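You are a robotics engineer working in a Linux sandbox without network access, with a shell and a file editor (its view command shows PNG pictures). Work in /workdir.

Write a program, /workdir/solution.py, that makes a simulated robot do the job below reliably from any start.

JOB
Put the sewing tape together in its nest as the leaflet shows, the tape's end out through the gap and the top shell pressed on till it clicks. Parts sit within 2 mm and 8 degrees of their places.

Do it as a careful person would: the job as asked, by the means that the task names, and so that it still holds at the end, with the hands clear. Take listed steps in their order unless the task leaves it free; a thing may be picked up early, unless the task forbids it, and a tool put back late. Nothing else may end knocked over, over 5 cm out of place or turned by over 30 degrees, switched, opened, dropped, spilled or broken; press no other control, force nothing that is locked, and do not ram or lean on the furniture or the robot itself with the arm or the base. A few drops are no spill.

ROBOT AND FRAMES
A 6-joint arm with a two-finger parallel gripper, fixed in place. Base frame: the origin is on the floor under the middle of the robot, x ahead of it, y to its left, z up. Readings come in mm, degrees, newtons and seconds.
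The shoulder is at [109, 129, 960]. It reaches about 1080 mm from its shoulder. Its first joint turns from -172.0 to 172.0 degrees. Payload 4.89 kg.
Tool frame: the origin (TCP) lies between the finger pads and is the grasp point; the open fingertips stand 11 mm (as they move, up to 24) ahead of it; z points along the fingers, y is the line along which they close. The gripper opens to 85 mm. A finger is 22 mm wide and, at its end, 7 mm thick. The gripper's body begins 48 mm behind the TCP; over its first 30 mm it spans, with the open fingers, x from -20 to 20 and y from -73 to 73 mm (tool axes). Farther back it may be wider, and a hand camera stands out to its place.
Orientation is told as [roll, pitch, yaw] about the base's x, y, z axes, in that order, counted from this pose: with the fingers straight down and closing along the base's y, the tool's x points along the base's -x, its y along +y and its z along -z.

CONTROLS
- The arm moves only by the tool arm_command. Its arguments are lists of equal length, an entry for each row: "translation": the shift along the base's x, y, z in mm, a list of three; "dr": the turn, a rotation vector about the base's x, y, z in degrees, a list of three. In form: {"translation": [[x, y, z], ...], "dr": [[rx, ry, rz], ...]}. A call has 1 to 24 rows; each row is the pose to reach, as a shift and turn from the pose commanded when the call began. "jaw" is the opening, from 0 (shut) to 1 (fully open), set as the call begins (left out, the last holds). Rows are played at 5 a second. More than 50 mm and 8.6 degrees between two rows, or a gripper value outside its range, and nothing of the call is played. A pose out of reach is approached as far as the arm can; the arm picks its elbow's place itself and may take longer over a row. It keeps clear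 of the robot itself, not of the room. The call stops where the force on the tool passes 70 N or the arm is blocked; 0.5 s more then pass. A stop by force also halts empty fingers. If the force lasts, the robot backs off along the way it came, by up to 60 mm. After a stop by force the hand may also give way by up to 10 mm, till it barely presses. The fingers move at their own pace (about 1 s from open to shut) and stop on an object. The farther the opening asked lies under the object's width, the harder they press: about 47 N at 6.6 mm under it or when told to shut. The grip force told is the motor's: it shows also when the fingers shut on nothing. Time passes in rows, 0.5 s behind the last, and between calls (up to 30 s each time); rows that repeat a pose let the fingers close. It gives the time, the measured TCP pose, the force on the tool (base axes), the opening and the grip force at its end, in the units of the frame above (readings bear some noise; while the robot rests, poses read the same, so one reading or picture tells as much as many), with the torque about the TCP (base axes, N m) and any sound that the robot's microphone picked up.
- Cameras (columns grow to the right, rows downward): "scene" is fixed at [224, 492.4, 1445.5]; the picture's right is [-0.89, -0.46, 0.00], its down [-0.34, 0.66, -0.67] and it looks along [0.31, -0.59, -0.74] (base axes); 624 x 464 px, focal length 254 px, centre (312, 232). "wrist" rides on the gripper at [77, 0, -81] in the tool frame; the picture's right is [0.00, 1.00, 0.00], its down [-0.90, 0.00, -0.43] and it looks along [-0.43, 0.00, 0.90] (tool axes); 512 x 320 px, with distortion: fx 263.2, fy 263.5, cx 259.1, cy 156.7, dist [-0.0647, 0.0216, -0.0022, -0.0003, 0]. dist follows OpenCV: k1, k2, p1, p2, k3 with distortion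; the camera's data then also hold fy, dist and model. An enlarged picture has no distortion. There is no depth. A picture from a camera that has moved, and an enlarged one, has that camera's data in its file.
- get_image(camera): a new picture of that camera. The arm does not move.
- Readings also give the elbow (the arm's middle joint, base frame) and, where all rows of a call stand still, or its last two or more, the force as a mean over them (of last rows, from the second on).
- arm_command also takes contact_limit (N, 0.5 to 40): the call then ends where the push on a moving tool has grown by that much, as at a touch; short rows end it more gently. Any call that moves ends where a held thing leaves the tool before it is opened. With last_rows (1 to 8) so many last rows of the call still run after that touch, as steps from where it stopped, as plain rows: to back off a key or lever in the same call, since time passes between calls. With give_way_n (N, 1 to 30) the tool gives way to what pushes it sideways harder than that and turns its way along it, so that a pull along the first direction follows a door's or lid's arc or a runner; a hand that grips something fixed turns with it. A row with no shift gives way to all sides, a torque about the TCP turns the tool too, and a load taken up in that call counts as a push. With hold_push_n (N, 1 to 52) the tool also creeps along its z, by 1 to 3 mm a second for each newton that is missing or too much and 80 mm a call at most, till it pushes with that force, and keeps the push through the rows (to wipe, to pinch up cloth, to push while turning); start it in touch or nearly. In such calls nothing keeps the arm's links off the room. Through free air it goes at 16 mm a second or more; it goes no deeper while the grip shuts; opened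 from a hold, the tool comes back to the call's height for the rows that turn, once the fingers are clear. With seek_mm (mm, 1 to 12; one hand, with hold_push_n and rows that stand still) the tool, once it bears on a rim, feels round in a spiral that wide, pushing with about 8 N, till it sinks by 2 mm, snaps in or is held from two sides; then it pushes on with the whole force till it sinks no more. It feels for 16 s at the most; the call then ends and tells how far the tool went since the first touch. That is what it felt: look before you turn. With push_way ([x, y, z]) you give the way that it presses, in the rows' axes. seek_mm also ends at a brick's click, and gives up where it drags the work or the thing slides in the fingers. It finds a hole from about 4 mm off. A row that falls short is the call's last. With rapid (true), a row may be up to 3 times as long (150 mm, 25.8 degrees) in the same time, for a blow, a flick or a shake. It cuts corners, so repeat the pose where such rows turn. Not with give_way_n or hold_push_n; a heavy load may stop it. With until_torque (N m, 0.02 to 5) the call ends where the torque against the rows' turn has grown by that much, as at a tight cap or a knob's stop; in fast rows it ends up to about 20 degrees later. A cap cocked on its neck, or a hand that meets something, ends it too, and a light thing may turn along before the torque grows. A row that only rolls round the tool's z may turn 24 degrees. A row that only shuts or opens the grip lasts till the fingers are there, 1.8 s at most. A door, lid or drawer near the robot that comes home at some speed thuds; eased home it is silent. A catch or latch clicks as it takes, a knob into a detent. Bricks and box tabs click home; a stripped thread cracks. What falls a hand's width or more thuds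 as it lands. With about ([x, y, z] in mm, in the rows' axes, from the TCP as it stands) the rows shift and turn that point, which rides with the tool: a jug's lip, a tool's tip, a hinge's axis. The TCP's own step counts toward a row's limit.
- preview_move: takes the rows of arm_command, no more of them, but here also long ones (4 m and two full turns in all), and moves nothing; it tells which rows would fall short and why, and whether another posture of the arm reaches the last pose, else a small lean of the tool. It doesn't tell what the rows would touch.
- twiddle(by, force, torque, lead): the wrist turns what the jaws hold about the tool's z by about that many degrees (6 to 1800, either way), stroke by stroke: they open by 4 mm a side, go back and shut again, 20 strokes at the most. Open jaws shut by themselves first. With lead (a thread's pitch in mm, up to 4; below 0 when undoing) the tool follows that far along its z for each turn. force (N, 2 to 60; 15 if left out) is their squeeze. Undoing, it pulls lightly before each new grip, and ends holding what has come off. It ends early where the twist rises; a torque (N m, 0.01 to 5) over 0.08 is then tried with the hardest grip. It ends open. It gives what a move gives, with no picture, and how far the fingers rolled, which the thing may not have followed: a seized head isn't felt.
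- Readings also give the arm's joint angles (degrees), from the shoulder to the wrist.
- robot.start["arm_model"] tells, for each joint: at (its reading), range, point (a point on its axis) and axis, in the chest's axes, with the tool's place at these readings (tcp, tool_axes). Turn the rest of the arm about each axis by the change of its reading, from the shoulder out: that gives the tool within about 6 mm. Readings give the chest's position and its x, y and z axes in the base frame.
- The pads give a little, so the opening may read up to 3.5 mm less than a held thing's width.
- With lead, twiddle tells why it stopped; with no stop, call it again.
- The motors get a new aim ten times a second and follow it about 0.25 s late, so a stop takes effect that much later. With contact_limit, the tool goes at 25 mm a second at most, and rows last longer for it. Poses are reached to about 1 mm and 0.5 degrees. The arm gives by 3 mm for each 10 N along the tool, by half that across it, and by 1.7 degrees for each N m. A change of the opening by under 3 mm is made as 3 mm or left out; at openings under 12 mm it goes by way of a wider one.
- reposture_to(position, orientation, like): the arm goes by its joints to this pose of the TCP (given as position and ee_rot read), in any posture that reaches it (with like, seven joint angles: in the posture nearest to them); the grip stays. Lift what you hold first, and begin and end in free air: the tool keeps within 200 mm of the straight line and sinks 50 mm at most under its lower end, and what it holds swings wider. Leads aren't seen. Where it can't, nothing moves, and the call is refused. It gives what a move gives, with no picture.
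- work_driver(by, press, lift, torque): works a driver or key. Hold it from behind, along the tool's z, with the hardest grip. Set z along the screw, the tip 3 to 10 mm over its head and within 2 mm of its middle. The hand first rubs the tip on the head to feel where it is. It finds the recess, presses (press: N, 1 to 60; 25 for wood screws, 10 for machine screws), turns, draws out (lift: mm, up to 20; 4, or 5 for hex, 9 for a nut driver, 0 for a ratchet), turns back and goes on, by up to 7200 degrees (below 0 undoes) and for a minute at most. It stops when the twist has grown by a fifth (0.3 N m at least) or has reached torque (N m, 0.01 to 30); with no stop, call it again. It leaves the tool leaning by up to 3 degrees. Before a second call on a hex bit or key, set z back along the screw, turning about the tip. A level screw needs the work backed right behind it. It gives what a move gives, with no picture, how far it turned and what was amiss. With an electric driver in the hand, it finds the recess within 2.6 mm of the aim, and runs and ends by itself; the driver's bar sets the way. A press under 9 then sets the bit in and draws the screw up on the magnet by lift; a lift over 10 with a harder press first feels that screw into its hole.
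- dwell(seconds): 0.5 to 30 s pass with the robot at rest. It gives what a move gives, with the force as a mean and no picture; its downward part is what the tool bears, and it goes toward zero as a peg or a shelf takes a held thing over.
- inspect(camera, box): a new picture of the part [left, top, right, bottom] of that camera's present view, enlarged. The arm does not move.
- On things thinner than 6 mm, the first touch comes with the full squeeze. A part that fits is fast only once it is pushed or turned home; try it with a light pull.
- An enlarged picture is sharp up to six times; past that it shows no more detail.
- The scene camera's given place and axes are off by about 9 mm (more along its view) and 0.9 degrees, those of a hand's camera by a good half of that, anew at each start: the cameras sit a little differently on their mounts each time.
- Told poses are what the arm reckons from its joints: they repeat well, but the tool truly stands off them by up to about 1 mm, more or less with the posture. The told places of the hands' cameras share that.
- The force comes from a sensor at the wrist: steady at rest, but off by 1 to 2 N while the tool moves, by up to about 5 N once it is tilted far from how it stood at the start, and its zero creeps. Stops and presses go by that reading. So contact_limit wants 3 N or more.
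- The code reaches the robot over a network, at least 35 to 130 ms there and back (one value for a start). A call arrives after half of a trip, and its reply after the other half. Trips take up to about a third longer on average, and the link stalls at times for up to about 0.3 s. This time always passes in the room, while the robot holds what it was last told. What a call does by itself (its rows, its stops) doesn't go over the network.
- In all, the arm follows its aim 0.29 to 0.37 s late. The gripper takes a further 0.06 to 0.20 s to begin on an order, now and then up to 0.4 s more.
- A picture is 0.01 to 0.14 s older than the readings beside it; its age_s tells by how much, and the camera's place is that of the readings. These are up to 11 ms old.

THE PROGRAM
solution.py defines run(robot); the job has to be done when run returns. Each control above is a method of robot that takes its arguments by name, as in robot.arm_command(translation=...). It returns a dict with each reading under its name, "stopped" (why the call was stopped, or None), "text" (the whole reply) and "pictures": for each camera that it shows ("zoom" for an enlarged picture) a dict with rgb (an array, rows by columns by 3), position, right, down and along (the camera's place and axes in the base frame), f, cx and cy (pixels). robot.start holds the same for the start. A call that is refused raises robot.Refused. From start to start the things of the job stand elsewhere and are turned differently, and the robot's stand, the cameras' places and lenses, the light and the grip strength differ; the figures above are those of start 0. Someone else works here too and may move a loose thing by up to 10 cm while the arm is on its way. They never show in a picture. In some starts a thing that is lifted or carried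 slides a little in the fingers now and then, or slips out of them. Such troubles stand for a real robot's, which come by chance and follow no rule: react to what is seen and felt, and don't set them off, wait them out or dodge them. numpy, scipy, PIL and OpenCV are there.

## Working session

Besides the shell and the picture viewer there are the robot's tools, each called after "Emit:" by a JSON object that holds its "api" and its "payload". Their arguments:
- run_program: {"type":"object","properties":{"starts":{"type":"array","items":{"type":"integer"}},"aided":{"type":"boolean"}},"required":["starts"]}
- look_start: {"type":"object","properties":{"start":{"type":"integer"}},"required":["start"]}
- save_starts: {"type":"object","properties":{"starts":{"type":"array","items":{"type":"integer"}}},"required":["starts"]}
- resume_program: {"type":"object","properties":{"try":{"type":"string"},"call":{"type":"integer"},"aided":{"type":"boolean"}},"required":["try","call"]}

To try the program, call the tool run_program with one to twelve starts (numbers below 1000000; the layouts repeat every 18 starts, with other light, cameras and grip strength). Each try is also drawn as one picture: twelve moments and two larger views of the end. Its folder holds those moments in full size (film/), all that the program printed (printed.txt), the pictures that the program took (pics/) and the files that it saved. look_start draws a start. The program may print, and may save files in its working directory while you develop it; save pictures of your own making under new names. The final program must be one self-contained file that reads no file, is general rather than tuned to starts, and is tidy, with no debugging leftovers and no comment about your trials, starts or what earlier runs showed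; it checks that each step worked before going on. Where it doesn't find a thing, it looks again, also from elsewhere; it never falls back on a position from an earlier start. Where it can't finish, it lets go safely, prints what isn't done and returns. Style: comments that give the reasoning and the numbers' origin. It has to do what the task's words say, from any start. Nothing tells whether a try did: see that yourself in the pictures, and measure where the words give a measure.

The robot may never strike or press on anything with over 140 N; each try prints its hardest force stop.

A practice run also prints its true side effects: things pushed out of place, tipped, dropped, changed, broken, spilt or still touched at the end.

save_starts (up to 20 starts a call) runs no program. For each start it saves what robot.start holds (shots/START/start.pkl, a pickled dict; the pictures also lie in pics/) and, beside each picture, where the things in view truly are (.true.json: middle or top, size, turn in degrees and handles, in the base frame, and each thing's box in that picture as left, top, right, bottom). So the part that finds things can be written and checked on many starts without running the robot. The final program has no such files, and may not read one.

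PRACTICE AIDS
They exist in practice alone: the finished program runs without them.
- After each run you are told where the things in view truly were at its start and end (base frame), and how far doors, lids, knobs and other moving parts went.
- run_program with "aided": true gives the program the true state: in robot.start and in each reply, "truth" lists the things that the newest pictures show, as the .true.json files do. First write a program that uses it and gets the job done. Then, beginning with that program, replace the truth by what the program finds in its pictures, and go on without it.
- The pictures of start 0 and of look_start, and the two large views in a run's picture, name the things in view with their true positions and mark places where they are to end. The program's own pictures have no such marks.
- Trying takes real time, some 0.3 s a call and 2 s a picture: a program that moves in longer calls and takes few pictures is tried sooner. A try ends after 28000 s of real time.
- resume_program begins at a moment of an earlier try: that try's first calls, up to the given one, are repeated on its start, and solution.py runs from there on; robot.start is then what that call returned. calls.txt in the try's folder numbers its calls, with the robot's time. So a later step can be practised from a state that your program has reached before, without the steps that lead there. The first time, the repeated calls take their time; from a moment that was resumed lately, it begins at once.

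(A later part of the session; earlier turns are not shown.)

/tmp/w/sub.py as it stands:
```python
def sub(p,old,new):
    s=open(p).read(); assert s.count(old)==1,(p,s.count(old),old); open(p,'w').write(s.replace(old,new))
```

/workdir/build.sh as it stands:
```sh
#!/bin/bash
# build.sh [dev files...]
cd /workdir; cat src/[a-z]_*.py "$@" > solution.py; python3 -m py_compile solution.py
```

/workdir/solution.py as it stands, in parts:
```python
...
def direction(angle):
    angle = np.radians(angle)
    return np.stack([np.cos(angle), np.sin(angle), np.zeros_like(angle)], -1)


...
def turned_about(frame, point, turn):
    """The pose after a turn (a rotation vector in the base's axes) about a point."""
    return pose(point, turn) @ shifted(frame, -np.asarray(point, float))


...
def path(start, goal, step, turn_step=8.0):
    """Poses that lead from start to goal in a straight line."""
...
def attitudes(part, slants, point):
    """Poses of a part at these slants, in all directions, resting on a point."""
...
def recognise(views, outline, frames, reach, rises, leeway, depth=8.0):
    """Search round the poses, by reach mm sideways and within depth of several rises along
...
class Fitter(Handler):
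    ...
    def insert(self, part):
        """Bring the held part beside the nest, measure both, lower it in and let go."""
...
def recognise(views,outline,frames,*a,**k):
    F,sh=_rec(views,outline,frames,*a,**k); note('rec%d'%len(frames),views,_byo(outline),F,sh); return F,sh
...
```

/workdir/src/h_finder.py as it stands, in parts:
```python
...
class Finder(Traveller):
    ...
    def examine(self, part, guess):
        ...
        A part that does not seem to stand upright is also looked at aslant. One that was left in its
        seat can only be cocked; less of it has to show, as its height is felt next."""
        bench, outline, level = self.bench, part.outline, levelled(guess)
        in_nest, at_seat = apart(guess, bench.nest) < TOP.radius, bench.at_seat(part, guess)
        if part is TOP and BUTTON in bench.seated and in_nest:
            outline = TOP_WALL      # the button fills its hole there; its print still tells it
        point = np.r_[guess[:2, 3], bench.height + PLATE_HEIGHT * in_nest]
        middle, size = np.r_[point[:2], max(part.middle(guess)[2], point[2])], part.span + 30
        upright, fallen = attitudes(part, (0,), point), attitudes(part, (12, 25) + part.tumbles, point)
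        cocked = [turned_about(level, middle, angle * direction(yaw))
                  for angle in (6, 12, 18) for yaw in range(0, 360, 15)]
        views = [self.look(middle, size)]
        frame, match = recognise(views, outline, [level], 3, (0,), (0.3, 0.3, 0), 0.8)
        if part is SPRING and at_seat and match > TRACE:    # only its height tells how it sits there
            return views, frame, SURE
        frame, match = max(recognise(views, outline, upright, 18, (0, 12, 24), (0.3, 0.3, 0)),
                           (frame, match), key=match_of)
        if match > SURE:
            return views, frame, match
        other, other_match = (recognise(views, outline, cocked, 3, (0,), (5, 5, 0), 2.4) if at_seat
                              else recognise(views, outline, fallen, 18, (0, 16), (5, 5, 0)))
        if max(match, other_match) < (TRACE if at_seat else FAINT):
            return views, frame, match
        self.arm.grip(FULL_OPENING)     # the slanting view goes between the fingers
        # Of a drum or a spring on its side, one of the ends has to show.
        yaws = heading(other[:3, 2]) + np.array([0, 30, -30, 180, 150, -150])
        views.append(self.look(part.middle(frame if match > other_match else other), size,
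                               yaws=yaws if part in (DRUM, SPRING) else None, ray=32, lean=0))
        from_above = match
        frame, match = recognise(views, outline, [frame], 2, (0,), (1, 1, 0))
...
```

```bash
cd /workdir && cat src/i_handler.py
```

```text
# ---------------------------------------------------------------- picking up and putting down

SQUEEZE = 4.0       # the opening asked lies this far under a part's width: about 25 N
SLACK = 6.0         # the open fingers' room round a part that they are to take
RELEASE = 3.5       # the same on letting go: the least change that the gripper makes
PAD = 11.0          # half a finger's width
DEEPER = 1.3        # how far under a grasp the fingers go on to what stands in their way
SQUARE = 0.3        # the sine of the most that a wall may be askew to the pads and still hold
LEANS = np.arange(-20, 61, 2.5)     # farther, the camera or the hand's body would meet the bench
LIFTS = (0, 0.6, 1.2, 1.8, 2.4)     # heights over its goal at which a part may be let go
STAND_OFF = 48.0    # this far beside its goal, a held part leaves the camera a free view of it


def beside(tool, rise):
    """The pose above and behind this one from which the goal is looked at."""
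    return shifted(tool, UP * rise - STAND_OFF * direction(heading(tool[:3, 0])))


def grasps(part):
    """Ways to hold an upright part, as (cost, tool pose in the part's frame). The tool
    leans only for reach, and is set off along its pads only for room. A leaning pad
    is centred on the part 3 mm above its lowest corner."""
    tip, ways = fingertip(part.width), []
    for rank, tips in enumerate(part.tips):
        for offset in (0,) if part.wide else (0, 4, -4, 7.5, -7.5):
            ways.append((3 * rank + abs(offset) / 2, tool_pose(0, 0, (offset, 0, tips + tip))))
        for lean in (10, 18, 26, 32, 38, 44, 50):
            corner = transform(tool_pose(0, lean), (-PAD, 0, tip))
            inset = min(3 / np.tan(np.radians(2 * lean)), 6.0) + 1
            ways.append((6 * rank + 8 + lean / 3, tool_pose(0, lean, (inset, 0, tips - 0.2) - corner)))
    return sorted(ways, key=first_item)


def girths(part, hold):
    """How wide a fallen part is between the fingers, before and after they have squared it up."""
    skew = min(abs(hold[1, 2]), 1.0)
    before = 2 * (part.radius * np.sqrt(1 - skew ** 2) + (part.height - part.waist) * skew)
    return before, 2 * part.radius if is_square(hold) else part.height


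def is_square(hold):
    """Whether a part is held by its wall, not askew or by its ends."""
    return abs(hold[1, 2]) < SQUARE


def righting_lean(hold, lean):
    """The lean that brings a part, taken at this lean, nearest to upright."""
    leans = [lean, *LEANS] if is_square(hold) else [lean]
    return min(leans, key=lambda angle: slant(tool_pose(0, angle) @ hold))


def give(excess):
    """The step (mm) that sheds this much force (N): a little under the arm's 3 mm per 10 N."""
    return np.clip(excess / 4, -2, 2)


def approachable(tool, rise=45.0):
    """Whether the arm reaches a pose, and the way down to it."""
    return reachable(tool) and reachable(shifted(tool, UP * rise))


def all_round(frame, step=15):
    return [frame @ spin(angle) for angle in range(0, 360, step)]


class Handler(Finder):
    """Picks parts up, stands them upright and puts them down."""

    def __init__(self, robot):
        super().__init__(robot)
        self.failed = []    # the grips that were tried since the last good one

    def room(self, tool, part, slack, obstacles):
        """The hand's least distance to other things, shut on a part and open; 0 if the
        arm cannot get there from above."""
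        if not approachable(tool):
            return 0.0
        if transform(tool, box_corners(hand_boxes(part.width)))[..., 2].min() < self.bench.height + 0.4:
            return 0.0
        return min(clearance(tool, gap, obstacles) for gap in (part.width, part.width + slack))

    def cost(self, tool, room):
        """Ranks tool poses: room counts most, then a level closing line, a last joint off its
        stop and a short turn. Where a grip has failed, something unseen may be in the way, so
        another closing line is better."""
        repeats = sum((tool[:3, 1] @ other[:3, 1]) ** 4 for other in self.failed if apart(tool, other) < 20)
        at_stop = abs(posture(tool)[1]) > 155
        return 12 / min(room, 12) + 9 * abs(tool[2, 1]) + 2 * at_stop + self.turn_to(tool) / 200 + 8 * repeats

    def landing(self, part, hold, goals, obstacles, lifts=LIFTS):
        """The best way to bring a held part to one of these poses, as (cost, goal), or None.
        Where the fingers would meet something first, the part is let go a little higher."""
        tall = self.bench.tall_things()
        for lift in lifts:
            options = []
            for goal in goals:
                goal = shifted(goal, UP * lift)
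                tool = goal @ inverse(hold)
                room, view = self.room(tool, part, RELEASE, obstacles), beside(tool, 30)
                if room > 0.3 and reachable(view) and clearance(view, part.width, tall) > 8:
                    options.append((self.cost(tool, room) + lift, goal))
            if options:
                return min(options, key=first_item)
        return None

    def plan_grasp(self, part, goals):
        """The tool pose to take an upright or cocked part with, so that it can then be
        brought to one of the goals; None if there is no such pose."""
        base, obstacles = self.bench.places[part], self.bench.surface(without=part)
        base = base if slant(base) > UPRIGHT else levelled(base)
        around = np.vstack([obstacles, transform(base, part.extra)])
        least, best = np.inf, None
        for cost, grasp in grasps(part):
            if cost + 2 >= least:
                break
            options = []
            for turned in all_round(base, 5):
                room = self.room(turned @ grasp, part, SLACK, around)
                if room > 0.7:
                    options.append((cost + self.cost(turned @ grasp, room), turned @ grasp))
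            # A round part can be turned as needed on the way, so its best grasp will do.
            # The last lift is kept in reserve for a grip that turns out lower than planned.
            for cost, tool in sorted(options, key=first_item)[:None if part.keyed else 1]:
                hold = inverse(tool) @ base
                landing = cost + 1 < least and self.landing(part, hold, goals, obstacles, LIFTS[:-1])
                if landing and cost + landing[0] < least:
                    least, best = cost + landing[0], tool
        return best

    def plan_righting(self, part):
        """The tool pose to take a fallen part with. The fingers close along the axis that it
        has to be turned about, take it near the corner that will be their lowest, and lean so
        that the hand can then turn it far enough. For want of room, a shallow grip will do, or
        any grip that brings a narrow part into the open: askew or by its ends."""
        frame = self.bench.places[part]
        frame = frame if slant(frame) < 165 else levelled(frame) @ pose(turn=(180, 0, 0))
        obstacles = np.vstack([self.bench.surface(without=part), transform(frame, part.extra)])
        # An overturned wide part is taken by the edge of its foot, on which it can swivel.
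        contact = transform(frame, UP * (1.0 if part.wide and slant(frame) > 120 else part.waist))
        floor = max(self.bench.height, transform(frame, part.surface())[:, 2].min()) + 0.5
        yaws, full = heading(frame[:3, 2]) + np.arange(0, 360, 15), min(5.0, 0.7 * part.radius)
        # How far inside the pad's side and end the part is taken, and what that costs.
        spots = ((full, full, 0), (2.0, 2.5, 7), (2.0, 2.5 - DEEPER, 20))
        options = []
        for yaw, lean, (inset, depth, cost) in product(yaws, (-35, -20, 0, 15, 30, 45), spots):
            tool = tool_pose(yaw, lean)
            hold = inverse(tool) @ frame
            (loose, tight), skew = girths(part, hold), abs(hold[1, 2])
            side = 1 if part.wide and lean < 0 else -1      # a wide part stands out beyond both corners
            spot = (side * (PAD - inset), 0, fingertip(tight) - depth)
            tool = shifted(tool, contact - transform(tool, spot))
            rise = max(0.0, floor - self.lowest(tool, tight))
            tool = shifted(tool, UP * rise)
            if rise > 0.65 * depth or part.wide and not is_square(hold) or not approachable(tool):
                continue
            room = min(clearance(tool, gap, obstacles) for gap in (tight, loose + SLACK))
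            if room > 0.7:
                turned = tool_pose(0, righting_lean(hold, lean)) @ hold
                # It is to come down on its rim, not on its eyelet or the tape's end.
                cost += max(slant(turned), 30) / 2 + 12 * (part.extra @ turned[2, :3] < -12).any()
                cost += self.cost(tool, room) + abs(lean) / 8 + 40 * min(skew, 1 - skew)
                options.append((cost, tool))
        return min(options, key=first_item)[1] if options else None

    def reach_down(self, part, tool, supported):
        """Lower the open fingers to the grasp. Where they can, they first feel for the top
        that the part rests on. Returns how much higher than thought that top is. Where a thing
        just under them keeps the grip shallow, they go down onto it: under 2.5 mm they ride off."""
        arm, obstacles = self.arm, self.bench.surface(without=part)
        spare = self.lowest(tool) - self.bench.points(part)[:, 2].min()
        feel = supported and clearance(shifted(tool, UP * (0.5 - spare)), arm.gap, obstacles) > 0.7
        cramped = not part.wide and clearance(shifted(tool, -UP * 2 * DEEPER), arm.gap, obstacles) == 0
        end = tool[2, 3] - spare * feel
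        touched = self.lower(arm.aim[2, 3] - end + (4 if feel else DEEPER * cramped), step=1.5)
        error = (arm.tool[2, 3] - end) * touched
        if error > 2:
            raise Trouble(f'the fingers met something beside the {part.name}')
        if feel:
            self.check(arm.shift(UP * (tool[2, 3] + error - arm.aim[2, 3]), 2.0))
        return error * feel

    def pick(self, part, first, goals):
        """Take a part that the view first has just shown, so that it can be brought to one of the
        goals. Without goals, it is a fallen part that is to be righted. Tells whether there was room."""
        arm, bench = self.arm, self.bench

        def plan():
            return self.plan_righting(part) if goals is None else self.plan_grasp(part, goals)

        def widths(tool):
            return girths(part, inverse(tool) @ bench.places[part]) if goals is None else (part.width,) * 2

        def prepare(tool, height):
            """Open the fingers for a grasp. Returns the pose this high over the part."""
            opening, top = widths(tool)[0] + SLACK, bench.points(part)[:, 2].max()
            if abs(arm.gap - opening) > 1.5:
                arm.grip(opening)
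            return shifted(tool, UP * (top + height - self.lowest(tool)))

        if not part.wide and sum(apart(tool, bench.places[part]) < 20 for tool in self.failed) > 3:
            self.drag_free(part)
            raise Trouble(f'the {part.name} could not be gripped where it lay')
        tool = plan()
        if tool is None:
            return False
        self.travel(prepare(tool, 22))
        try:
            supported = self.confirm(part, first)
        except Trouble:
            self.failed.append(tool)    # if it is there, it may show better from another side
            raise
        tool = plan()
        if tool is None:
            return False
        start, (loose, tight) = prepare(tool, 4), widths(tool)
        if self.turn_to(start) > 10:
            self.travel(start)
        else:
            self.check(arm.move(start))
        self.failed.append(tool)
        frame = shifted(bench.places[part], UP * self.reach_down(part, tool, supported))
        hold = inverse(arm.tool) @ frame
        hold[1, 3] -= transform(hold, UP * part.waist)[1]       # the fingers centre it
        arm.grip(tight - SQUEEZE)
        if arm.squeeze < 6 or arm.gap > loose + 1.5:
            arm.grip(max(arm.gap, loose) + SLACK)
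            raise Trouble(f'the fingers did not close on the {part.name}')
        self.held, self.hold = part, hold
        del bench.places[part]
        # No part weighs as much as a newton, so a thing that resists is not one.
        if arm.feel(UP * 15, 15, 3.0) and arm.squeeze > 3:
            self.let_go(SLACK)
            raise Trouble(f'what seemed to be the {part.name} does not lift')
        self.check_grip()
        self.failed.clear()
        return True

    def let_go(self, slack=RELEASE):
        """Open the fingers a little, note where the part is left and rise over it."""
        part = self.held
        self.bench.places[part] = self.arm.tool @ self.hold
        self.held = None
        self.arm.grip(max(self.arm.gap, part.width) + slack)
        self.retreat(UP * (part.height + 12))

    def put_down(self, goals):
        """Set the held part down on the bench in one of these poses."""
        landing = self.landing(self.held, self.hold, goals, self.bench.surface())
        if landing is None:
            raise Trouble(f'there is no room to put the {self.held.name} down')
        self.travel(shifted(landing[1], UP * 18) @ inverse(self.hold))
        self.lower(22, step=1.5)
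        self.let_go(SLACK)

    def free_spots(self, part, near):
        """Places round the nest with room for a part and for the fingers, nearest first."""
        bench = self.bench
        obstacles = bench.surface(without=part)[:, :2]
        spots = [pose(np.r_[bench.nest[:2, 3], bench.height] + direction(angle) * radius)
                 for angle in range(0, 360, 15) for radius in (100, 125, 150, 175)]
        options = []
        for spot in spots:
            room = np.linalg.norm(obstacles - spot[:2, 3], axis=1).min() - part.span / 2
            if room > 0 and reachable(tool_pose(0, 0, spot[:3, 3] + UP * 90)):
                options.append((apart(spot, near) + 10 * max(0.0, 25 - room), spot))
        if not options:
            raise GiveUp(f'there is no room to put the {part.name} down')
        return [spot for _, spot in sorted(options, key=first_item)]

    def drag(self, way, length, push):
        """Draw the hand this far along a level way while it pushes down with this force."""
        arm, unloaded = self.arm, self.arm.force[2]
        for step in range(round(length / 1.3) + 1):
            self.check(arm.nudge(1.3 * way * (step > 0) + UP * give(arm.force[2] - unloaded - push)))

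    def drag_free(self, part):
        """Drag a narrow part that cannot be gripped toward the open, under the shut
        fingertips. They stick to it better than the ground does."""
        def room(way):
            return sum(np.hypot(*(walls - top - way * far).T[:2]).min() for far in (3, 12))

        points, obstacles = self.bench.points(part), self.bench.surface(without=part)
        top = np.r_[part.middle(self.bench.places[part])[:2], points[:, 2].max()]
        walls = obstacles[obstacles[:, 2] > points[:, 2].min() + 3]
        tools = [tool_pose(yaw, 0, top) @ pose((offset, 0, -fingertip(0)))
                 for offset in (0, 7.5) for yaw in range(0, 360, 15)]
        tools = [tool for tool in tools if approachable(tool) and clearance(tool, 0, obstacles) > 0.7]
        self.failed.clear()
        if not tools or not len(walls):
            raise Trouble(f'there is no room to grip the {part.name}')
        self.feel_height(max(tools, key=lambda tool: min(clearance(tool, 0, obstacles), 3)), 0, top[2], 8)
        self.drag(max(direction(np.arange(0, 360, 15)), key=room), 14, 5)
        self.retreat(UP * 15)

    def set_aside(self):
        """Put the held part on a free spot. One that was not upright is turned toward
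        upright as far as the hand can lean; from under 50 degrees it falls onto its foot."""
        part, arm, bench = self.held, self.arm, self.bench
        frame, obstacles = arm.aim @ self.hold, bench.surface()
        lean = righting_lean(self.hold, np.degrees(np.arcsin(arm.aim[2, 0])))
        steep = is_square(self.hold) and slant(tool_pose(0, lean) @ self.hold) > 50
        for spot in self.free_spots(part, frame):
            options = []
            for yaw in range(-180, 180, 15):
                tool = tool_pose(yaw, lean)
                tool = shifted(tool, spot[:3, 3] - part.middle(tool @ self.hold))
                tool = shifted(tool, UP * (bench.height - self.lowest(tool)))
                room = clearance(tool, arm.gap + SLACK, obstacles)
                # A leaning hand is easiest on the arm with the last joint near 45 degrees.
                strain = abs((abs(posture(tool)[1]) - 45) * lean) / 2000
                if room > 6 + 12 * steep and approachable(tool, 60):
                    options.append((self.cost(tool, room) + strain, tool))
            if options:
                self.travel(shifted(min(options, key=first_item)[1], UP * 18))
                self.lower(24, step=1.5)
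                if steep:   # its rim sticks to the bench, so it swivels some 50 degrees toward its foot
                    self.drag(-direction(heading((arm.tool @ self.hold)[:3, 2])), part.radius + 4, 10)
                return self.let_go(SLACK)
        raise GiveUp(f'there is no room to put the {part.name} down')

    def move_aside(self, part):
        """Bring a part to a free spot near the nest, and nearer to upright if it has
        fallen. If it is hemmed in, its nearest neighbour is moved instead, or else it is dragged."""
        bench, hemmed = self.bench, []
        while part:
            first, frame = self.find(part), bench.places[part]
            spot = all_round(self.free_spots(part, frame)[0], 30)
            # A part that is only cocked can also be taken like an upright one; a narrow one best so.
            # After a failed grip, the other way comes first.
            ways = [spot] * (slant(frame) < COCKED) + [None] * (slant(frame) > UPRIGHT)
            for goals in reversed(ways) if (part.wide + len(self.failed)) % 2 else ways:
                if self.pick(part, first, goals):
                    return self.set_aside()
            hemmed.append(part)
            near = [other for other in bench.loose() if other not in hemmed and bench.gap(other, frame) < 60]
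            part = min(near, key=lambda other: bench.gap(other, frame), default=None)
        if hemmed[0].wide:
            raise Trouble(f'there is no room to grip the {hemmed[0].name}')
        self.drag_free(hemmed[0])
```

```bash
cd /workdir && cat src/j_fitter.py src/k_wedge.py src/l_job.py
```

```text
# ---------------------------------------------------------------- fitting the parts

# Where else to try a part that does not go in: the parts' play and chamfers take up
# about 0.6 mm, so these tries cover errors of up to 2 mm.
RETRIES = np.vstack([np.zeros(3), 0.9 * direction(np.arange(0, 360, 60)),
                     1.6 * direction(np.arange(30, 360, 60))])


class Fitter(Handler):
    """Puts parts into the nest and checks them there."""

    def seats(self, part):
        """The poses that are right for a part in the nest."""
        seat = shifted(self.bench.nest, UP * part.seat)
        return [seat] if part.keyed else all_round(seat)

    def see_hold(self):
        """Measure how the part lies in the hand. A part that has slid is not trusted:
        one view cannot tell how much of that was downward."""
        part, arm = self.held, self.arm
        view = self.eye.in_hand(part.middle(arm.tool @ self.hold), part.span)
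        frame, axes = arm.tool @ self.hold, spin(heading(arm.tool[:3, 0]))[:3, :3]
        # The spring's coils also fit one coil further on, so the expected place is favoured.
        (near, near_score), (far, far_score) = (
            search([view], part.outline, turns_of(part.outline, frame),
                   np.arange(-reach, reach + 0.1, 0.25)[:, None] * axes[:, 0], 0.3) for reach in (0.75, 7))
        seen, share = fit([view], part.outline, far if far_score > 1.25 * near_score else near,
                          (2, 0.3, 0.2, 0.3, 0.5, 0), axes)
        if share > FAINT:
            self.hold = inverse(arm.tool) @ seen
        # Only the wide parts show in one view that they have tilted.
        tilted, better = fit([view], part.outline, seen, (2, 0.5, 2, 3, 3, 0), axes)
        if (share > FAINT and apart(seen, frame) > 1.6
                or part.wide and better > max(share + 0.1, FAINT) and slant(tilted) > 3.2):
            raise Trouble(f'the {part.name} has slid in the fingers')

    def see_stack(self):
        """Check that the last part is still in place, and tell how far the axis of the nest
        or the lower shell is from its told place, as seen from where the tool is."""
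        bench = self.bench
        view = self.eye.in_hand(bench.nest[:3, 3], 80)
        view.hide(transform(self.arm.tool @ self.hold, self.held.surface() * 1.05))
        outline = LOWER.outline if bench.seated else NEST_OUTLINE
        frame, _ = search([view], outline, [bench.nest], level_shifts(3, 0.5), 0.5)
        frame, share = fit([view], outline, frame, (1, 1, 0.05, 0.02, 0.02, 0))
        shift = (frame[:3, 3] - bench.nest[:3, 3]) * (1, 1, 0)
        if not bench.seated:
            return shift * (share > FAINT)
        last = bench.seated[-1]
        place = shifted(self.seats(last)[0], shift)
        if last is not SPRING:      # aslant, it hardly shows on the white hub; the button's height checks it
            place, _ = search([view], last.outline, [place], level_shifts(1.2, 0.3), 0.3)
            share = min(share, fit([view], last.outline, place, (1, 1, 0.2, 1, 1, 0))[1])
        if share < FAINT:
            raise Trouble(f'the {bench.seated.pop().name} does not show in its place any more')
        return shift

    def sink(self, height):
        """Lower the tool to this height; tells whether the part went in that far. After
        a first touch, a firmer push lets a chamfer draw it to the middle."""
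        for limit in (TOUCH, 8):
            self.lower(self.arm.tool[2, 3] - height + 1, limit)
            if self.arm.tool[2, 3] < height + 1.2:
                return True
        return False

    def insert(self, part):
        """Bring the held part beside the nest, measure both, lower it in and let go."""
        arm, bench = self.arm, self.bench
        landing = self.landing(part, self.hold, self.seats(part), bench.surface())
        if landing is None:
            raise Trouble(f'the {part.name} cannot be fitted as it is held')
        planned = landing[1] @ inverse(self.hold)
        # This much over the stack, it also passes if it has slid down a little.
        entry = bench.stack_top() + 7 - landing[1][2, 3]
        self.travel(beside(planned, entry + 1))
        self.see_hold()
        tool = shifted(planned, (landing[1] - planned @ self.hold)[:3, 3] + self.see_stack())
        self.check(arm.move(shifted(tool, UP * entry), 12.0))
        for offset in RETRIES:
            if offset.any():
                self.check(arm.shift(UP * 2.5))
                self.check(arm.move(shifted(tool, offset + UP * (arm.aim[2, 3] - tool[2, 3]))))
            if self.sink(tool[2, 3]):
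                return self.let_go()
        raise Trouble(f'the {part.name} does not go in')

    def looks_seated(self, part):
        """Whether the part was seen on the nest's axis and turned the right way, with a margin
        to the job's 8 degrees. A part that is down in its seat has only 1 mm of play, so
        its height, which is felt next, settles the job's 2 mm."""
        frame, nest = self.bench.places[part], self.bench.nest
        turn = turn_between(nest, frame) * part.keyed
        return apart(frame, nest) < 2.4 and slant(frame) < UPRIGHT and abs(turn) < 6

    def feel_seated(self, part):
        """Tamp a part with the fingertips; returns how much higher than its seat it stands."""
        seat, (gap, height) = self.seats(part)[0], part.probe
        yaws = yaw_and_lean(self.arm.tool)[0] + np.array([0, -30, 30, -60, 60, -120, 120])
        tools = [tool_pose(yaw, 0, seat[:3, 3] + UP * 60) for yaw in yaws]
        tool = next(filter(reachable, tools), tools[0])
        doubt = max(self.bench.stack_top() - seat[2, 3], 6) + 2
        return self.feel_height(tool, gap, seat[2, 3] + height, doubt) - seat[2, 3] - height

    def sweep_tape(self, turn):
        """Turn the seated spool, which is off by this angle, by the tape's end. The fingers come down on
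        both sides of it, clear of the shells and over the nest's arcs, and close to just over its 4 mm."""
        arm, place = self.arm, (TOP.radius + 2.5 + PAD, 0, 6 + fingertip(0))
        opening = 2 * (np.abs(transform(spin(turn), SPOOL.extra)[:, 1]).max() + SLACK)
        tools = [self.bench.nest @ tool_pose(yaw, 0, place) for yaw in (0, 180)]
        tool = min(filter(approachable, tools), key=self.turn_to, default=tools[0])
        arm.grip(opening)
        self.travel(shifted(tool, UP * 24))
        if not self.lower(24, step=1.5):
            arm.grip(6)
            arm.grip(opening)
        self.retreat(UP * 24)

    def centre_tape(self):
        """Bring the tape's end to the middle of the gap. Tells whether it is seen there,
        with a margin to the job's 8 degrees."""
        seat = self.seats(SPOOL)[0]
        for limit, distance in ((3, 150), (3, 150), (4, 190), (5, 130), (6, 170)):
            frame = key_angle(self.look(transform(seat, SPOOL.extra.mean(0)), 50, distance), SPOOL, seat)
            if frame is None:
                continue
            if abs(turn_between(seat, frame)) < limit:
                return True
            self.sweep_tape(turn_between(seat, frame))
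        return False

    def press(self):
        """Press the top shell on with both fingertips, on either side of the button. The
        arm gives, so each step of 2 mm adds about 5 N. Tells whether it clicked."""
        arm = self.arm
        start, unloaded = arm.aim, arm.force[2]
        clicked = False
        for _ in range(16):
            stopped = arm.nudge(-2 * UP)
            clicked = 'snap' in arm.heard or 'click' in arm.heard
            # Push fits take up to 45 N, and the arm stops by itself at 70.
            if stopped or clicked or arm.force[2] - unloaded > 54:
                break
        self.retreat(UP * (start[2, 3] + 8 - arm.aim[2, 3]))
        return clicked


# ---------------------------------------------------------------- a button that sticks in the top shell

WEDGED_HEIGHT = 11.5    # of such a button's foot; about level with the nest's plate
FREE = TOP.radius + BUTTON.radius
# The plate's edges behind which a gap in the nest leaves room for the button: direction and distance.
OPEN_EDGES = {0: PLATE_SIZE[0] / 2, 90: PLATE_SIZE[1] / 2, -90: PLATE_SIZE[1] / 2}


class Loosener(Fitter):
    """The button may be found jammed in the top shell's rim, its flange through the wall.
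    The shell is then backed against the nest's plate and the button worked out onto it."""

    def see_wedge(self):
        """Find the top shell; tells whether the button sticks in it, and notes where."""
        bench = self.bench
        self.find(TOP)
        level = pose(np.r_[bench.places[TOP][:2, 3], bench.height + WEDGED_HEIGHT])
        view = self.eye.zoom(level[:3, 3], 2 * (FREE + 12))
        shifts = level_shifts(FREE + 3, 0.8)
        # The shell's white print must not pass for the cap, so places that are mostly red are left out.
        redness = sample(view.channel('red', 2 * view.scale(level[:3, 3])),
                         view.project(BUTTON.middle(level) + shifts))
        shifts = shifts[(np.hypot(*shifts.T[:2]) < FREE + 3) & ~(redness > 0.15)]
        frame, score = search([view], BUTTON_CAP, [level], shifts, 0.8)
        frame, share = fit([view], BUTTON_CAP, frame, (1, 1, 0.3, 3, 3, 0))
        if score < FAINT or share < TRACE:
            return False
        bench.places[BUTTON] = pose(frame[:3, 3])
        return apart(frame, level) < FREE - 0.3

    def is_backed(self, shell, out):
        """Whether one of the plate's open edges stands square before the shell in the direction out."""
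        nest = self.bench.nest
        ahead = transform(inverse(nest), shell[:3, 3] + direction(out) * (TOP.radius + 9))
        askew = np.abs(wrap(out + 180 - heading(nest[:3, 0]) - np.array(list(OPEN_EDGES)))).min()
        return askew < 25 and (np.abs(ahead[:2]) < PLATE_SIZE / 2).all()

    def back_shell(self, out):
        """Stand the shell at the plate's freest edge, with the button toward the plate."""
        bench = self.bench
        first = self.find(TOP)
        others = np.vstack([bench.leaflet, bench.wood]
                           + [bench.points(part) for part in bench.loose() if part not in (TOP, BUTTON)])
        turn, options = wrap(heading(bench.places[TOP][:3, 0]) - out), []
        for angle, half in OPEN_EDGES.items():
            edge = bench.nest @ spin(angle + 180) @ pose((-half, 0, -PLATE_HEIGHT))
            middle_and_rim = transform(edge, [(-28, 0, 0), (-4, 0, 0)])
            room = min(np.hypot(*(others - point).T[:2]).min() for point in middle_and_rim)
            if abs(posture(edge @ FINGERS_DOWN)[1]) < 135:
                options.append((-min(room, 55), angle, edge @ pose((-TOP.radius - 1, 0, 0)) @ spin(turn)))
        goal = min(options)[2]
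        if not self.pick(TOP, first, [goal]):
            raise Trouble('there is no room to grip the top shell')
        del bench.places[BUTTON]
        self.put_down([goal])

    def push_button(self, shell, out, radius):
        """Push a deeply set button outward with the fingertips' edge. Their other edge
        holds the shell down, or it would tip over the plate's edge."""
        arm, way = self.arm, direction(out)
        arm.grip(0)
        start = shell[:3, 3] + way * (radius - BUTTON.width / 2 - PAD - 1.5)
        start[2] = self.bench.height + TOP.height + fingertip(0) + 12
        self.travel(tool_pose(out, -4, start))
        unloaded = arm.force
        self.lower(16)

        def push(force):
            for _ in range(30):
                felt = arm.force - unloaded
                missing = force + felt @ way
                if abs(missing) < 2.5 or (arm.tool[:3, 3] - start) @ way > FREE - radius:
                    return
                excess = felt[2] - 5 - 0.35 * abs(felt @ way)
                self.check(arm.nudge(way * np.clip(missing / 4, -3, 2) + UP * give(excess)))

        try:
            # The force stays under the arm's own stop; small twists make the button creep.
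            push(59)
            for twist in (6, -12, 6):
                push(54)
                self.check(arm.move(arm.aim @ spin(twist), 1.0))
            push(59)
            push(5)
        finally:
            self.retreat(UP * 25 - way * 2)

    def rock_button(self, button, out):
        """Grip the cap and pull. A button that comes away is put aside; one that holds
        is rocked and twisted, so that the shell's weight works it out."""
        arm, way, tip = self.arm, direction(out), fingertip(BUTTON.width)
        arm.grip(BUTTON.width + 8)
        grasp = tool_pose(out, 0, np.r_[button[:2, 3], self.bench.height + TOP.height + 0.3 + tip])
        self.travel(shifted(grasp, UP * 12))
        self.lower(12)
        arm.grip(0)
        if arm.gap > BUTTON.width - 3:
            hold = inverse(arm.tool) @ pose(np.r_[arm.tool[:2, 3], button[2, 3]])
            if not arm.feel(way * 12, 4):
                self.held, self.hold = BUTTON, hold
                del self.bench.places[BUTTON]
                return self.set_aside()
            rock, zero = 12 * direction(out - 90), np.zeros(3)
            for turn, shift in ((rock, 2 * way + UP), (20 * UP, zero), (-40 * UP, zero), (20 * UP, zero),
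                                (-rock, -2 * way - UP)):
                goal = turned_about(arm.aim, transform(arm.aim, UP * (tip - 1)), turn)
                if arm.play(path(arm.aim, shifted(goal, shift), 2.0, 2.0)):
                    break
        arm.grip(BUTTON.width + 8)
        self.retreat(UP * 15)

    def loosen(self):
        """One round of work on a button that was just seen wedged."""
        shell, button = self.bench.places[TOP], self.bench.places[BUTTON]
        out, radius = heading(button[:3, 3] - shell[:3, 3]), apart(shell, button)
        if not self.is_backed(shell, out):
            self.back_shell(out)
        elif radius < TOP.radius - 0.5:
            self.push_button(shell, out, radius)
        else:
            self.rock_button(button, out)


# ---------------------------------------------------------------- the job

NEST_ROOM = 42.0    # the tape's end and the fingers reach this far from the nest's axis
SNAP = 1.0          # the top shell sinks by this much as it clicks


class Job(Loosener):
    """Works through the leaflet's steps."""

    def __init__(self, robot):
        super().__init__(robot)
        self.rounds = 0         # spent on the part whose turn it is
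        self.clicked = False

    def persist(self, step, tries, what):
        """Repeat a step till it tells that it is done. Each try begins with an empty
        hand and a new look, whatever went wrong in the last."""
        for _ in range(tries):
            try:
                if self.held:
                    self.set_aside()
                if step():
                    return
            except Trouble as trouble:
                print(f'{trouble}; trying again')
        raise GiveUp(f'{what} did not work')

    def take_stock(self, parts):
        """Find parts, so that the hand can keep clear of them. One that is missing
        now is looked for again when its turn comes."""
        for part in parts:
            try:
                self.find(part)
            except GiveUp as reason:
                print(reason)

    def free_button(self):
        """Work on the wedged button; tells whether it is seen to lie free."""
        if self.see_wedge():
            self.loosen()
            return False
        self.find(BUTTON)
        return True

    def advance(self):
        """Take the next part a step further; tells whether the tape is finished."""
        bench = self.bench
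        part = STEPS[len(bench.seated)]
        self.rounds += 1
        # A part takes two rounds. When it takes twice as many, another may have got in its way.
        if self.rounds % 4 == 0:
            self.take_stock([other for other in bench.loose() if other is not part])
        for other in bench.loose():
            if other is not part and bench.gap(other, bench.nest) < NEST_ROOM:
                self.move_aside(other)
        first = self.find(part)
        if not self.looks_seated(part):
            if part is TOP and bench.gap(TOP, bench.nest) > NEST_ROOM and not self.centre_tape():
                raise Trouble('the tape\'s end is not seen in the gap')
            if slant(bench.places[part]) > UPRIGHT or not self.pick(part, first, self.seats(part)):
                self.move_aside(part)
                return False
            self.insert(part)
            # The next round looks at the part in its seat. The spring is only felt there.
            if part is not SPRING:
                return False
        elif part is TOP and not self.clicked and not self.centre_tape():   # the shell may have dragged it
            self.move_aside(part)
            return False
        proud = self.feel_seated(part)
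        if not -0.9 - SNAP * (part is TOP) < proud < 0.9:
            print(f'the {part.name} stands {proud:.1f} mm off its seat; fitting it anew')
            self.move_aside(part)
            if proud < 0:       # something is missing under it
                del bench.seated[-1:]
        elif part is not TOP or self.close():
            bench.places[part] = levelled(bench.places[part])
            bench.places[part][2, 3] = self.seats(part)[0][2, 3]
            bench.seated.append(part)
            self.rounds = 0
        return len(bench.seated) == len(STEPS)

    def close(self):
        """Press the top shell on; tells whether it is then seen and felt to be home."""
        self.clicked = self.press() or self.clicked
        self.find(TOP)
        return self.looks_seated(TOP) and self.feel_seated(TOP) < (0.0 if self.clicked else -0.6 * SNAP)

    def assemble(self):
        self.explore()
        wedged = self.see_wedge()
        self.take_stock([part for part in STEPS if part not in self.bench.places])
        if wedged:
            self.persist(self.free_button, 24, 'freeing the button from the top shell')
        self.persist(self.advance, 80, 'fitting the parts')

    def withdraw(self):
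        """Put down what is held, on a free spot or else right here, and lift the hand clear."""
        def put_down_here():
            self.lower(self.lowest(self.arm.tool) - self.bench.height + 3, step=2.0)
            self.let_go(SLACK)

        for put_down in (self.set_aside, put_down_here):
            try:
                if self.held:
                    put_down()
            except (Trouble, GiveUp, self.arm.robot.Refused) as reason:
                print(reason)
        clear = shifted(self.arm.aim, UP * max(0.0, self.bench.height + 160 - self.lowest(self.arm.aim)))
        if self.arm.move(clear):    # it may stop once, as the last touch of the fingers goes
            self.arm.move(clear)


def run(robot):
    job = Job(robot)
    try:
        job.assemble()
        print('The sewing tape is put together and its top shell is pressed home.')
    except (GiveUp, Trouble, robot.Refused) as reason:
        left = ', '.join(part.name for part in STEPS if part not in job.bench.seated)
        print(f'Stopped: {reason}. Not fitted: {left}.')
    job.withdraw()
```

```bash
cd /workdir && cp -r src src_backup_090 && python3 - <<'EOF'
import sys
sys.path.insert(0,'/tmp/w')
from sub import sub
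p='src/h_finder.py'
sub(p,"""        upright, fallen = attitudes(part, (0,), point), attitudes(part, (12, 25) + part.tumbles, point)
        cocked = [turned_about(level, middle, angle * direction(yaw))
                  for angle in (6, 12, 18) for yaw in range(0, 360, 15)]
        views""","""        views""")
sub(p,"""        frame, match = max(recognise(views, outline, upright, 18, (0, 12, 24), (0.3, 0.3, 0)),
""","""        upright = attitudes(part, (0,), point)
        frame, match = max(recognise(views, outline, upright, 18, (0, 12, 24), (0.3, 0.3, 0)),
""")
sub(p,"""        other, other_match = (recognise(views, outline, cocked, 3, (0,), (5, 5, 0), 2.4) if at_seat
                              else recognise(views, outline, fallen, 18, (0, 16), (5, 5, 0)))
""","""        if at_seat:
            cocked = [turned_about(level, middle, angle * direction(yaw))
                      for angle in (6, 12, 18) for yaw in range(0, 360, 15)]
            other, other_match = recognise(views, outline, cocked, 3, (0,), (5, 5, 0), 2.4)
        else:
            kinds = [attitudes(part, slants, point) for slants in ((12, 25), part.tumbles) if slants]
            other, other_match = max((recognise(views, outline, kind, 18, (0, 16), (5, 5, 0))
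                                      for kind in kinds), key=match_of)
""")
EOF
./build.sh && grep -n -i -E "truth|pickle|open\(|debug|trial" solution.py; awk 'length>110' solution.py; python3 -m pyflakes solution.py 2>&1 | head; wc -l solution.py; cp solution.py final_v4.py
```

```text
python3.13: No module named pyflakes
2124 solution.py
```

Emit:
{"api": "run_program", "payload": {"starts": [152,153,154,155,156,157,158,159,160,161,162,163]}}

```text
start 152: the program ran to its end; ended at 595 s after 337 calls; force stops 0; side effects: none; picture: runs/091_start152/film.png
truly, at the start (base frame, mm): lower tape shell middle [773.0, 77.0, 740.0], turned -114.0 degrees; spring drum middle [770.0, 307.0, 734.0], turned 178.0 degrees; tape spool middle [581.0, 176.0, 737.0], turned -68.0 degrees; brake ring middle [972.0, 191.0, 751.0], turned 0.0 degrees; rewind button middle [851.0, 122.0, 735.0], turned 138.0 degrees; top tape shell middle [710.0, 267.0, 738.0], turned -6.0 degrees
truly, at the end (base frame, mm): lower tape shell middle [811.0, 224.0, 752.0], turned 0.0 degrees; tape spool middle [811.0, 213.0, 751.0], turned 1.0 degrees; rewind button middle [811.0, 220.0, 765.0], turned 77.0 degrees; top tape shell middle [811.0, 220.0, 757.0], turned 0.0 degrees; small parts board middle [947.0, 163.0, 741.0], turned 0.0 degrees; sewing tape leaflet middle [817.0, 493.0, 863.0], turned 11.0 degrees; press ram middle [1227.0, 277.0, 797.0], turned 0.0 degrees
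the spring drum slipped out of the fingers; trying again
The sewing tape is put together and its top shell is pressed home.

start 153: the program ran to its end; ended at 738 s after 426 calls; force stops 0; side effects: none; picture: runs/091_start153/film.png
truly, at the start (base frame, mm): lower tape shell middle [806.0, 97.0, 740.0], turned -140.0 degrees; spring drum middle [847.0, 172.0, 734.0], turned -158.0 degrees; tape spool middle [759.0, 324.0, 737.0], turned 175.0 degrees; brake ring middle [967.0, 306.0, 751.0], turned 18.0 degrees; button spring middle [517.0, 223.0, 733.0], turned -71.0 degrees; rewind button middle [700.0, 345.0, 748.0], turned 62.0 degrees; top tape shell middle [678.0, 334.0, 738.0], turned 24.0 degrees; sewing tape leaflet middle [721.0, 499.0, 863.0], turned 5.0 degrees; light switch rocker middle [600.0, 683.0, 1193.0], turned to 7.0 degrees (shut -7.0, open 7.0)
truly, at the end (base frame, mm): lower tape shell middle [761.0, 223.0, 752.0], turned 0.0 degrees; tape spool middle [761.0, 212.0, 751.0], turned -1.0 degrees; rewind button middle [761.0, 220.0, 765.0], turned 41.0 degrees; top tape shell middle [761.0, 220.0, 757.0], turned -1.0 degrees; small parts board middle [953.0, 271.0, 741.0], turned 18.0 degrees; sewing tape leaflet middle [721.0, 499.0, 863.0], turned 5.0 degrees; press ram middle [1177.0, 277.0, 797.0], turned 0.0 degrees
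truly, parts that move: light switch rocker turns from -7 (shut) to 7 (open) degrees: 7 at the start, 7 to 7 on the way, 7 at the end
The sewing tape is put together and its top shell is pressed home.

start 154: the program ran to its end; ended at 549 s after 305 calls; force stops 0; side effects: none; picture: runs/091_start154/film.png
truly, at the start (base frame, mm): lower tape shell middle [618.0, 8.0, 740.0], turned 141.0 degrees; spring drum middle [708.0, 11.0, 734.0], turned -84.0 degrees; tape spool middle [692.0, 105.0, 737.0], turned -24.0 degrees; rewind button middle [969.0, 47.0, 735.0], turned -162.0 degrees; top tape shell middle [714.0, 211.0, 738.0], turned -176.0 degrees
truly, at the end (base frame, mm): lower tape shell middle [811.0, 124.0, 752.0], turned 0.0 degrees; tape spool middle [810.0, 113.0, 751.0], turned 0.0 degrees; rewind button middle [811.0, 121.0, 765.0], turned 152.0 degrees; top tape shell middle [811.0, 120.0, 757.0], turned 0.0 degrees; small parts board middle [977.0, 157.0, 741.0], turned 10.0 degrees; sewing tape leaflet middle [898.0, 403.0, 863.0], turned -4.0 degrees; press ram middle [1227.0, 177.0, 797.0], turned 0.0 degrees; eyelet die middle [1227.0, 115.0, 754.0], turned 0.0 degrees
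truly, parts that move: door lever turns from 0 (shut) to 40 (open) degrees: -0 at the start, -0 to -0 on the way, -0 at the end; light switch rocker turns from -7 (shut) to 7 (open) degrees: 7 at the start, 7 to 7 on the way, 7 at the end
The sewing tape is put together and its top shell is pressed home.

start 155: the program ran to its end; ended at 768 s after 469 calls; force stops 0; side effects: none; picture: runs/091_start155/film.png
truly, at the start (base frame, mm): lower tape shell middle [488.0, 75.0, 740.0], turned -164.0 degrees; tape spool middle [633.0, 132.0, 737.0], turned 28.0 degrees; brake ring middle [939.0, 57.0, 751.0], turned -4.0 degrees; top tape shell middle [650.0, -4.0, 738.0], turned -62.0 degrees
truly, at the end (base frame, mm): lower tape shell middle [760.0, 123.0, 752.0], turned 0.0 degrees; tape spool middle [760.0, 112.0, 751.0], turned 0.0 degrees; rewind button middle [760.0, 119.0, 765.0], turned 61.0 degrees; top tape shell middle [760.0, 120.0, 757.0], turned 0.0 degrees; small parts board middle [912.0, 31.0, 741.0], turned -4.0 degrees; sewing tape leaflet middle [689.0, 393.0, 863.0], turned -7.0 degrees; press ram middle [1177.0, 177.0, 797.0], turned 0.0 degrees
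truly, parts that move: light switch rocker turns from -7 (shut) to 7 (open) degrees: 7 at the start, 7 to 7 on the way, 7 at the end
the rewind button stands 1.3 mm off its seat; fitting it anew
The sewing tape is put together and its top shell is pressed home.

start 156: the program ran to its end; ended at 597 s after 378 calls; force stops 0; side effects: none; picture: runs/091_start156/film.png
truly, at the start (base frame, mm): lower tape shell middle [940.0, 103.0, 740.0], turned 0.0 degrees; spring drum middle [647.0, 93.0, 734.0], turned 87.0 degrees; tape spool middle [616.0, 230.0, 737.0], turned -90.0 degrees; top tape shell middle [716.0, 76.0, 738.0], turned -159.0 degrees; door lever middle [289.0, 672.0, 1021.0], turned to -0.0 degrees (shut 0.0, open 40.0)
truly, at the end (base frame, mm): lower tape shell middle [811.0, 173.0, 752.0], turned 1.0 degrees; tape spool middle [811.0, 162.0, 751.0], turned 0.0 degrees; rewind button middle [811.0, 169.0, 765.0], turned -57.0 degrees; top tape shell middle [811.0, 170.0, 757.0], turned -1.0 degrees; small parts board middle [998.0, 217.0, 741.0], turned 8.0 degrees; sewing tape leaflet middle [772.0, 456.0, 863.0], turned 3.0 degrees; press ram middle [1227.0, 227.0, 797.0], turned 0.0 degrees; eyelet die middle [1227.0, 165.0, 754.0], turned 0.0 degrees
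truly, parts that move: door lever turns from 0 (shut) to 40 (open) degrees: -0 at the start, -0 to -0 on the way, -0 at the end
The sewing tape is put together and its top shell is pressed home.

start 157: the program ran to its end; ended at 866 s after 500 calls; force stops 0; side effects: none; picture: runs/091_start157/film.png
truly, at the start (base frame, mm): lower tape shell middle [687.0, 371.0, 740.0], turned 32.0 degrees; spring drum middle [813.0, 102.0, 734.0], turned 86.0 degrees; tape spool middle [458.0, 270.0, 737.0], turned -2.0 degrees; brake ring middle [872.0, 335.0, 751.0], turned -35.0 degrees; button spring middle [613.0, 255.0, 745.0], turned 147.0 degrees; rewind button middle [740.0, 158.0, 747.0], turned -96.0 degrees; top tape shell middle [755.0, 170.0, 738.0], turned -56.0 degrees
truly, at the end (base frame, mm): lower tape shell middle [660.0, 273.0, 752.0], turned 0.0 degrees; tape spool middle [660.0, 262.0, 751.0], turned 0.0 degrees; rewind button middle [660.0, 270.0, 765.0], turned 111.0 degrees; top tape shell middle [660.0, 270.0, 757.0], turned 0.0 degrees; small parts board middle [835.0, 326.0, 741.0], turned -35.0 degrees; sewing tape leaflet middle [667.0, 549.0, 863.0], turned -7.0 degrees; press ram middle [1077.0, 327.0, 797.0], turned 0.0 degrees; eyelet die middle [1077.0, 265.0, 754.0], turned 0.0 degrees
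The sewing tape is put together and its top shell is pressed home.

start 158: the program ran to its end; ended at 515 s after 300 calls; force stops 0; side effects: none; picture: runs/091_start158/film.png
truly, at the start (base frame, mm): lower tape shell middle [701.0, 27.0, 740.0], turned 111.0 degrees; spring drum middle [569.0, 122.0, 734.0], turned -97.0 degrees; tape spool middle [587.0, 259.0, 737.0], turned -9.0 degrees; brake ring middle [919.0, 185.0, 751.0], turned 11.0 degrees; button spring middle [778.0, 100.0, 733.0], turned 124.0 degrees; rewind button middle [568.0, 6.0, 735.0], turned 97.0 degrees; top tape shell middle [669.0, 274.0, 738.0], turned 23.0 degrees
truly, at the end (base frame, mm): lower tape shell middle [710.0, 173.0, 752.0], turned 0.0 degrees; tape spool middle [711.0, 162.0, 751.0], turned 1.0 degrees; rewind button middle [711.0, 169.0, 765.0], turned 68.0 degrees; top tape shell middle [710.0, 170.0, 757.0], turned 0.0 degrees; small parts board middle [900.0, 152.0, 741.0], turned 11.0 degrees; sewing tape leaflet middle [684.0, 431.0, 863.0], turned -1.0 degrees; press ram middle [1127.0, 227.0, 797.0], turned 0.0 degrees
The sewing tape is put together and its top shell is pressed home.

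start 159: the program ran to its end; ended at 543 s after 311 calls; force stops 0; side effects: none; picture: runs/091_start159/film.png
truly, at the start (base frame, mm): lower tape shell middle [666.0, 141.0, 740.0], turned 127.0 degrees; spring drum middle [927.0, 335.0, 734.0], turned 58.0 degrees; tape spool middle [555.0, 168.0, 737.0], turned 122.0 degrees; brake ring middle [850.0, 287.0, 751.0], turned 9.0 degrees; rewind button middle [871.0, 370.0, 735.0], turned -161.0 degrees; top tape shell middle [439.0, 274.0, 738.0], turned 3.0 degrees
truly, at the end (base frame, mm): lower tape shell middle [661.0, 274.0, 752.0], turned 1.0 degrees; tape spool middle [661.0, 263.0, 751.0], turned 1.0 degrees; rewind button middle [661.0, 270.0, 765.0], turned -128.0 degrees; top tape shell middle [661.0, 270.0, 757.0], turned -2.0 degrees; small parts board middle [829.0, 256.0, 741.0], turned 9.0 degrees; sewing tape leaflet middle [751.0, 512.0, 863.0], turned -5.0 degrees; press ram middle [1077.0, 327.0, 797.0], turned 0.0 degrees
The sewing tape is put together and its top shell is pressed home.

start 160: the program ran to its end; ended at 690 s after 390 calls; force stops 0; side effects: none; picture: runs/091_start160/film.png
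truly, at the start (base frame, mm): lower tape shell middle [595.0, 102.0, 740.0], turned -142.0 degrees; tape spool middle [493.0, 263.0, 737.0], turned 160.0 degrees; rewind button middle [791.0, 360.0, 735.0], turned 169.0 degrees; top tape shell middle [686.0, 140.0, 738.0], turned -8.0 degrees
truly, at the end (base frame, mm): lower tape shell middle [711.0, 274.0, 752.0], turned 0.0 degrees; tape spool middle [711.0, 263.0, 751.0], turned 2.0 degrees; rewind button middle [711.0, 270.0, 765.0], turned 123.0 degrees; top tape shell middle [711.0, 270.0, 757.0], turned 0.0 degrees; small parts board middle [867.0, 239.0, 741.0], turned -4.0 degrees; sewing tape leaflet middle [688.0, 538.0, 863.0], turned 8.0 degrees; press ram middle [1127.0, 327.0, 797.0], turned 0.0 degrees
the spring drum slipped out of the fingers; trying again
The sewing tape is put together and its top shell is pressed home.

start 161: the program ran to its end; ended at 841 s after 496 calls; force stops 0; side effects: none; picture: runs/091_start161/film.png
truly, at the start (base frame, mm): lower tape shell middle [646.0, 11.0, 740.0], turned -172.0 degrees; spring drum middle [964.0, 15.0, 734.0], turned 130.0 degrees; tape spool middle [792.0, 10.0, 737.0], turned 156.0 degrees; brake ring middle [918.0, 157.0, 751.0], turned -15.0 degrees; button spring middle [692.0, 256.0, 733.0], turned 8.0 degrees; top tape shell middle [576.0, 180.0, 738.0], turned -138.0 degrees
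truly, at the end (base frame, mm): lower tape shell middle [710.0, 123.0, 752.0], turned 0.0 degrees; tape spool middle [710.0, 111.0, 751.0], turned 1.0 degrees; rewind button middle [710.0, 119.0, 765.0], turned -67.0 degrees; top tape shell middle [710.0, 120.0, 757.0], turned -2.0 degrees; small parts board middle [887.0, 137.0, 741.0], turned -15.0 degrees; sewing tape leaflet middle [661.0, 408.0, 863.0], turned 9.0 degrees; press ram middle [1127.0, 177.0, 797.0], turned 0.0 degrees
truly, parts that move: door lever turns from 0 (shut) to 40 (open) degrees: -0 at the start, -0 to -0 on the way, -0 at the end
the rewind button slipped out of the fingers; trying again
the rewind button slipped out of the fingers; trying again
the fingers did not close on the rewind button; trying again
The sewing tape is put together and its top shell is pressed home.

start 162: the program ran to its end; ended at 518 s after 304 calls; force stops 0; side effects: none; picture: runs/091_start162/film.png
truly, at the start (base frame, mm): lower tape shell middle [594.0, 137.0, 740.0], turned 180.0 degrees; spring drum middle [545.0, 367.0, 734.0], turned 76.0 degrees; tape spool middle [491.0, 222.0, 737.0], turned -20.0 degrees; top tape shell middle [488.0, 117.0, 738.0], turned 122.0 degrees; door lever middle [139.0, 772.0, 1021.0], turned to -0.0 degrees (shut 0.0, open 40.0); sewing tape leaflet middle [601.0, 536.0, 863.0], turned -4.0 degrees; light switch rocker middle [500.0, 733.0, 1193.0], turned to 7.0 degrees (shut -7.0, open 7.0)
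truly, at the end (base frame, mm): lower tape shell middle [661.0, 274.0, 752.0], turned 0.0 degrees; tape spool middle [661.0, 262.0, 751.0], turned 1.0 degrees; rewind button middle [660.0, 270.0, 765.0], turned 130.0 degrees; top tape shell middle [661.0, 270.0, 757.0], turned 1.0 degrees; small parts board middle [826.0, 268.0, 741.0], turned -5.0 degrees; sewing tape leaflet middle [601.0, 536.0, 863.0], turned -4.0 degrees; press ram middle [1077.0, 327.0, 797.0], turned 0.0 degrees
truly, parts that move: door lever turns from 0 (shut) to 40 (open) degrees: -0 at the start, -0 to -0 on the way, -0 at the end; light switch rocker turns from -7 (shut) to 7 (open) degrees: 7 at the start, 7 to 7 on the way, 7 at the end
The sewing tape is put together and its top shell is pressed home.

start 163: the program ran to its end; ended at 549 s after 328 calls; force stops 0; side effects: none; picture: runs/091_start163/film.png
truly, at the start (base frame, mm): lower tape shell middle [660.0, 48.0, 740.0], turned -105.0 degrees; spring drum middle [610.0, 148.0, 734.0], turned 63.0 degrees; tape spool middle [525.0, 178.0, 737.0], turned -96.0 degrees; brake ring middle [897.0, 128.0, 751.0], turned 34.0 degrees; rewind button middle [515.0, 108.0, 735.0], turned 54.0 degrees; top tape shell middle [611.0, 285.0, 738.0], turned -80.0 degrees; door lever middle [189.0, 672.0, 1021.0], turned to -0.0 degrees (shut 0.0, open 40.0); light switch rocker middle [550.0, 633.0, 1193.0], turned to 7.0 degrees (shut -7.0, open 7.0)
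truly, at the end (base frame, mm): lower tape shell middle [711.0, 173.0, 752.0], turned 0.0 degrees; tape spool middle [711.0, 162.0, 751.0], turned 2.0 degrees; rewind button middle [711.0, 170.0, 765.0], turned 85.0 degrees; top tape shell middle [711.0, 170.0, 757.0], turned -2.0 degrees; small parts board middle [892.0, 90.0, 741.0], turned 34.0 degrees; sewing tape leaflet middle [767.0, 439.0, 863.0], turned 1.0 degrees; press ram middle [1127.0, 227.0, 797.0], turned 0.0 degrees
truly, parts that move: door lever turns from 0 (shut) to 40 (open) degrees: -0 at the start, -0 to -0 on the way, -0 at the end; light switch rocker turns from -7 (shut) to 7 (open) degrees: 7 at the start, 7 to 7 on the way, 7 at the end
The sewing tape is put together and its top shell is pressed home.
```

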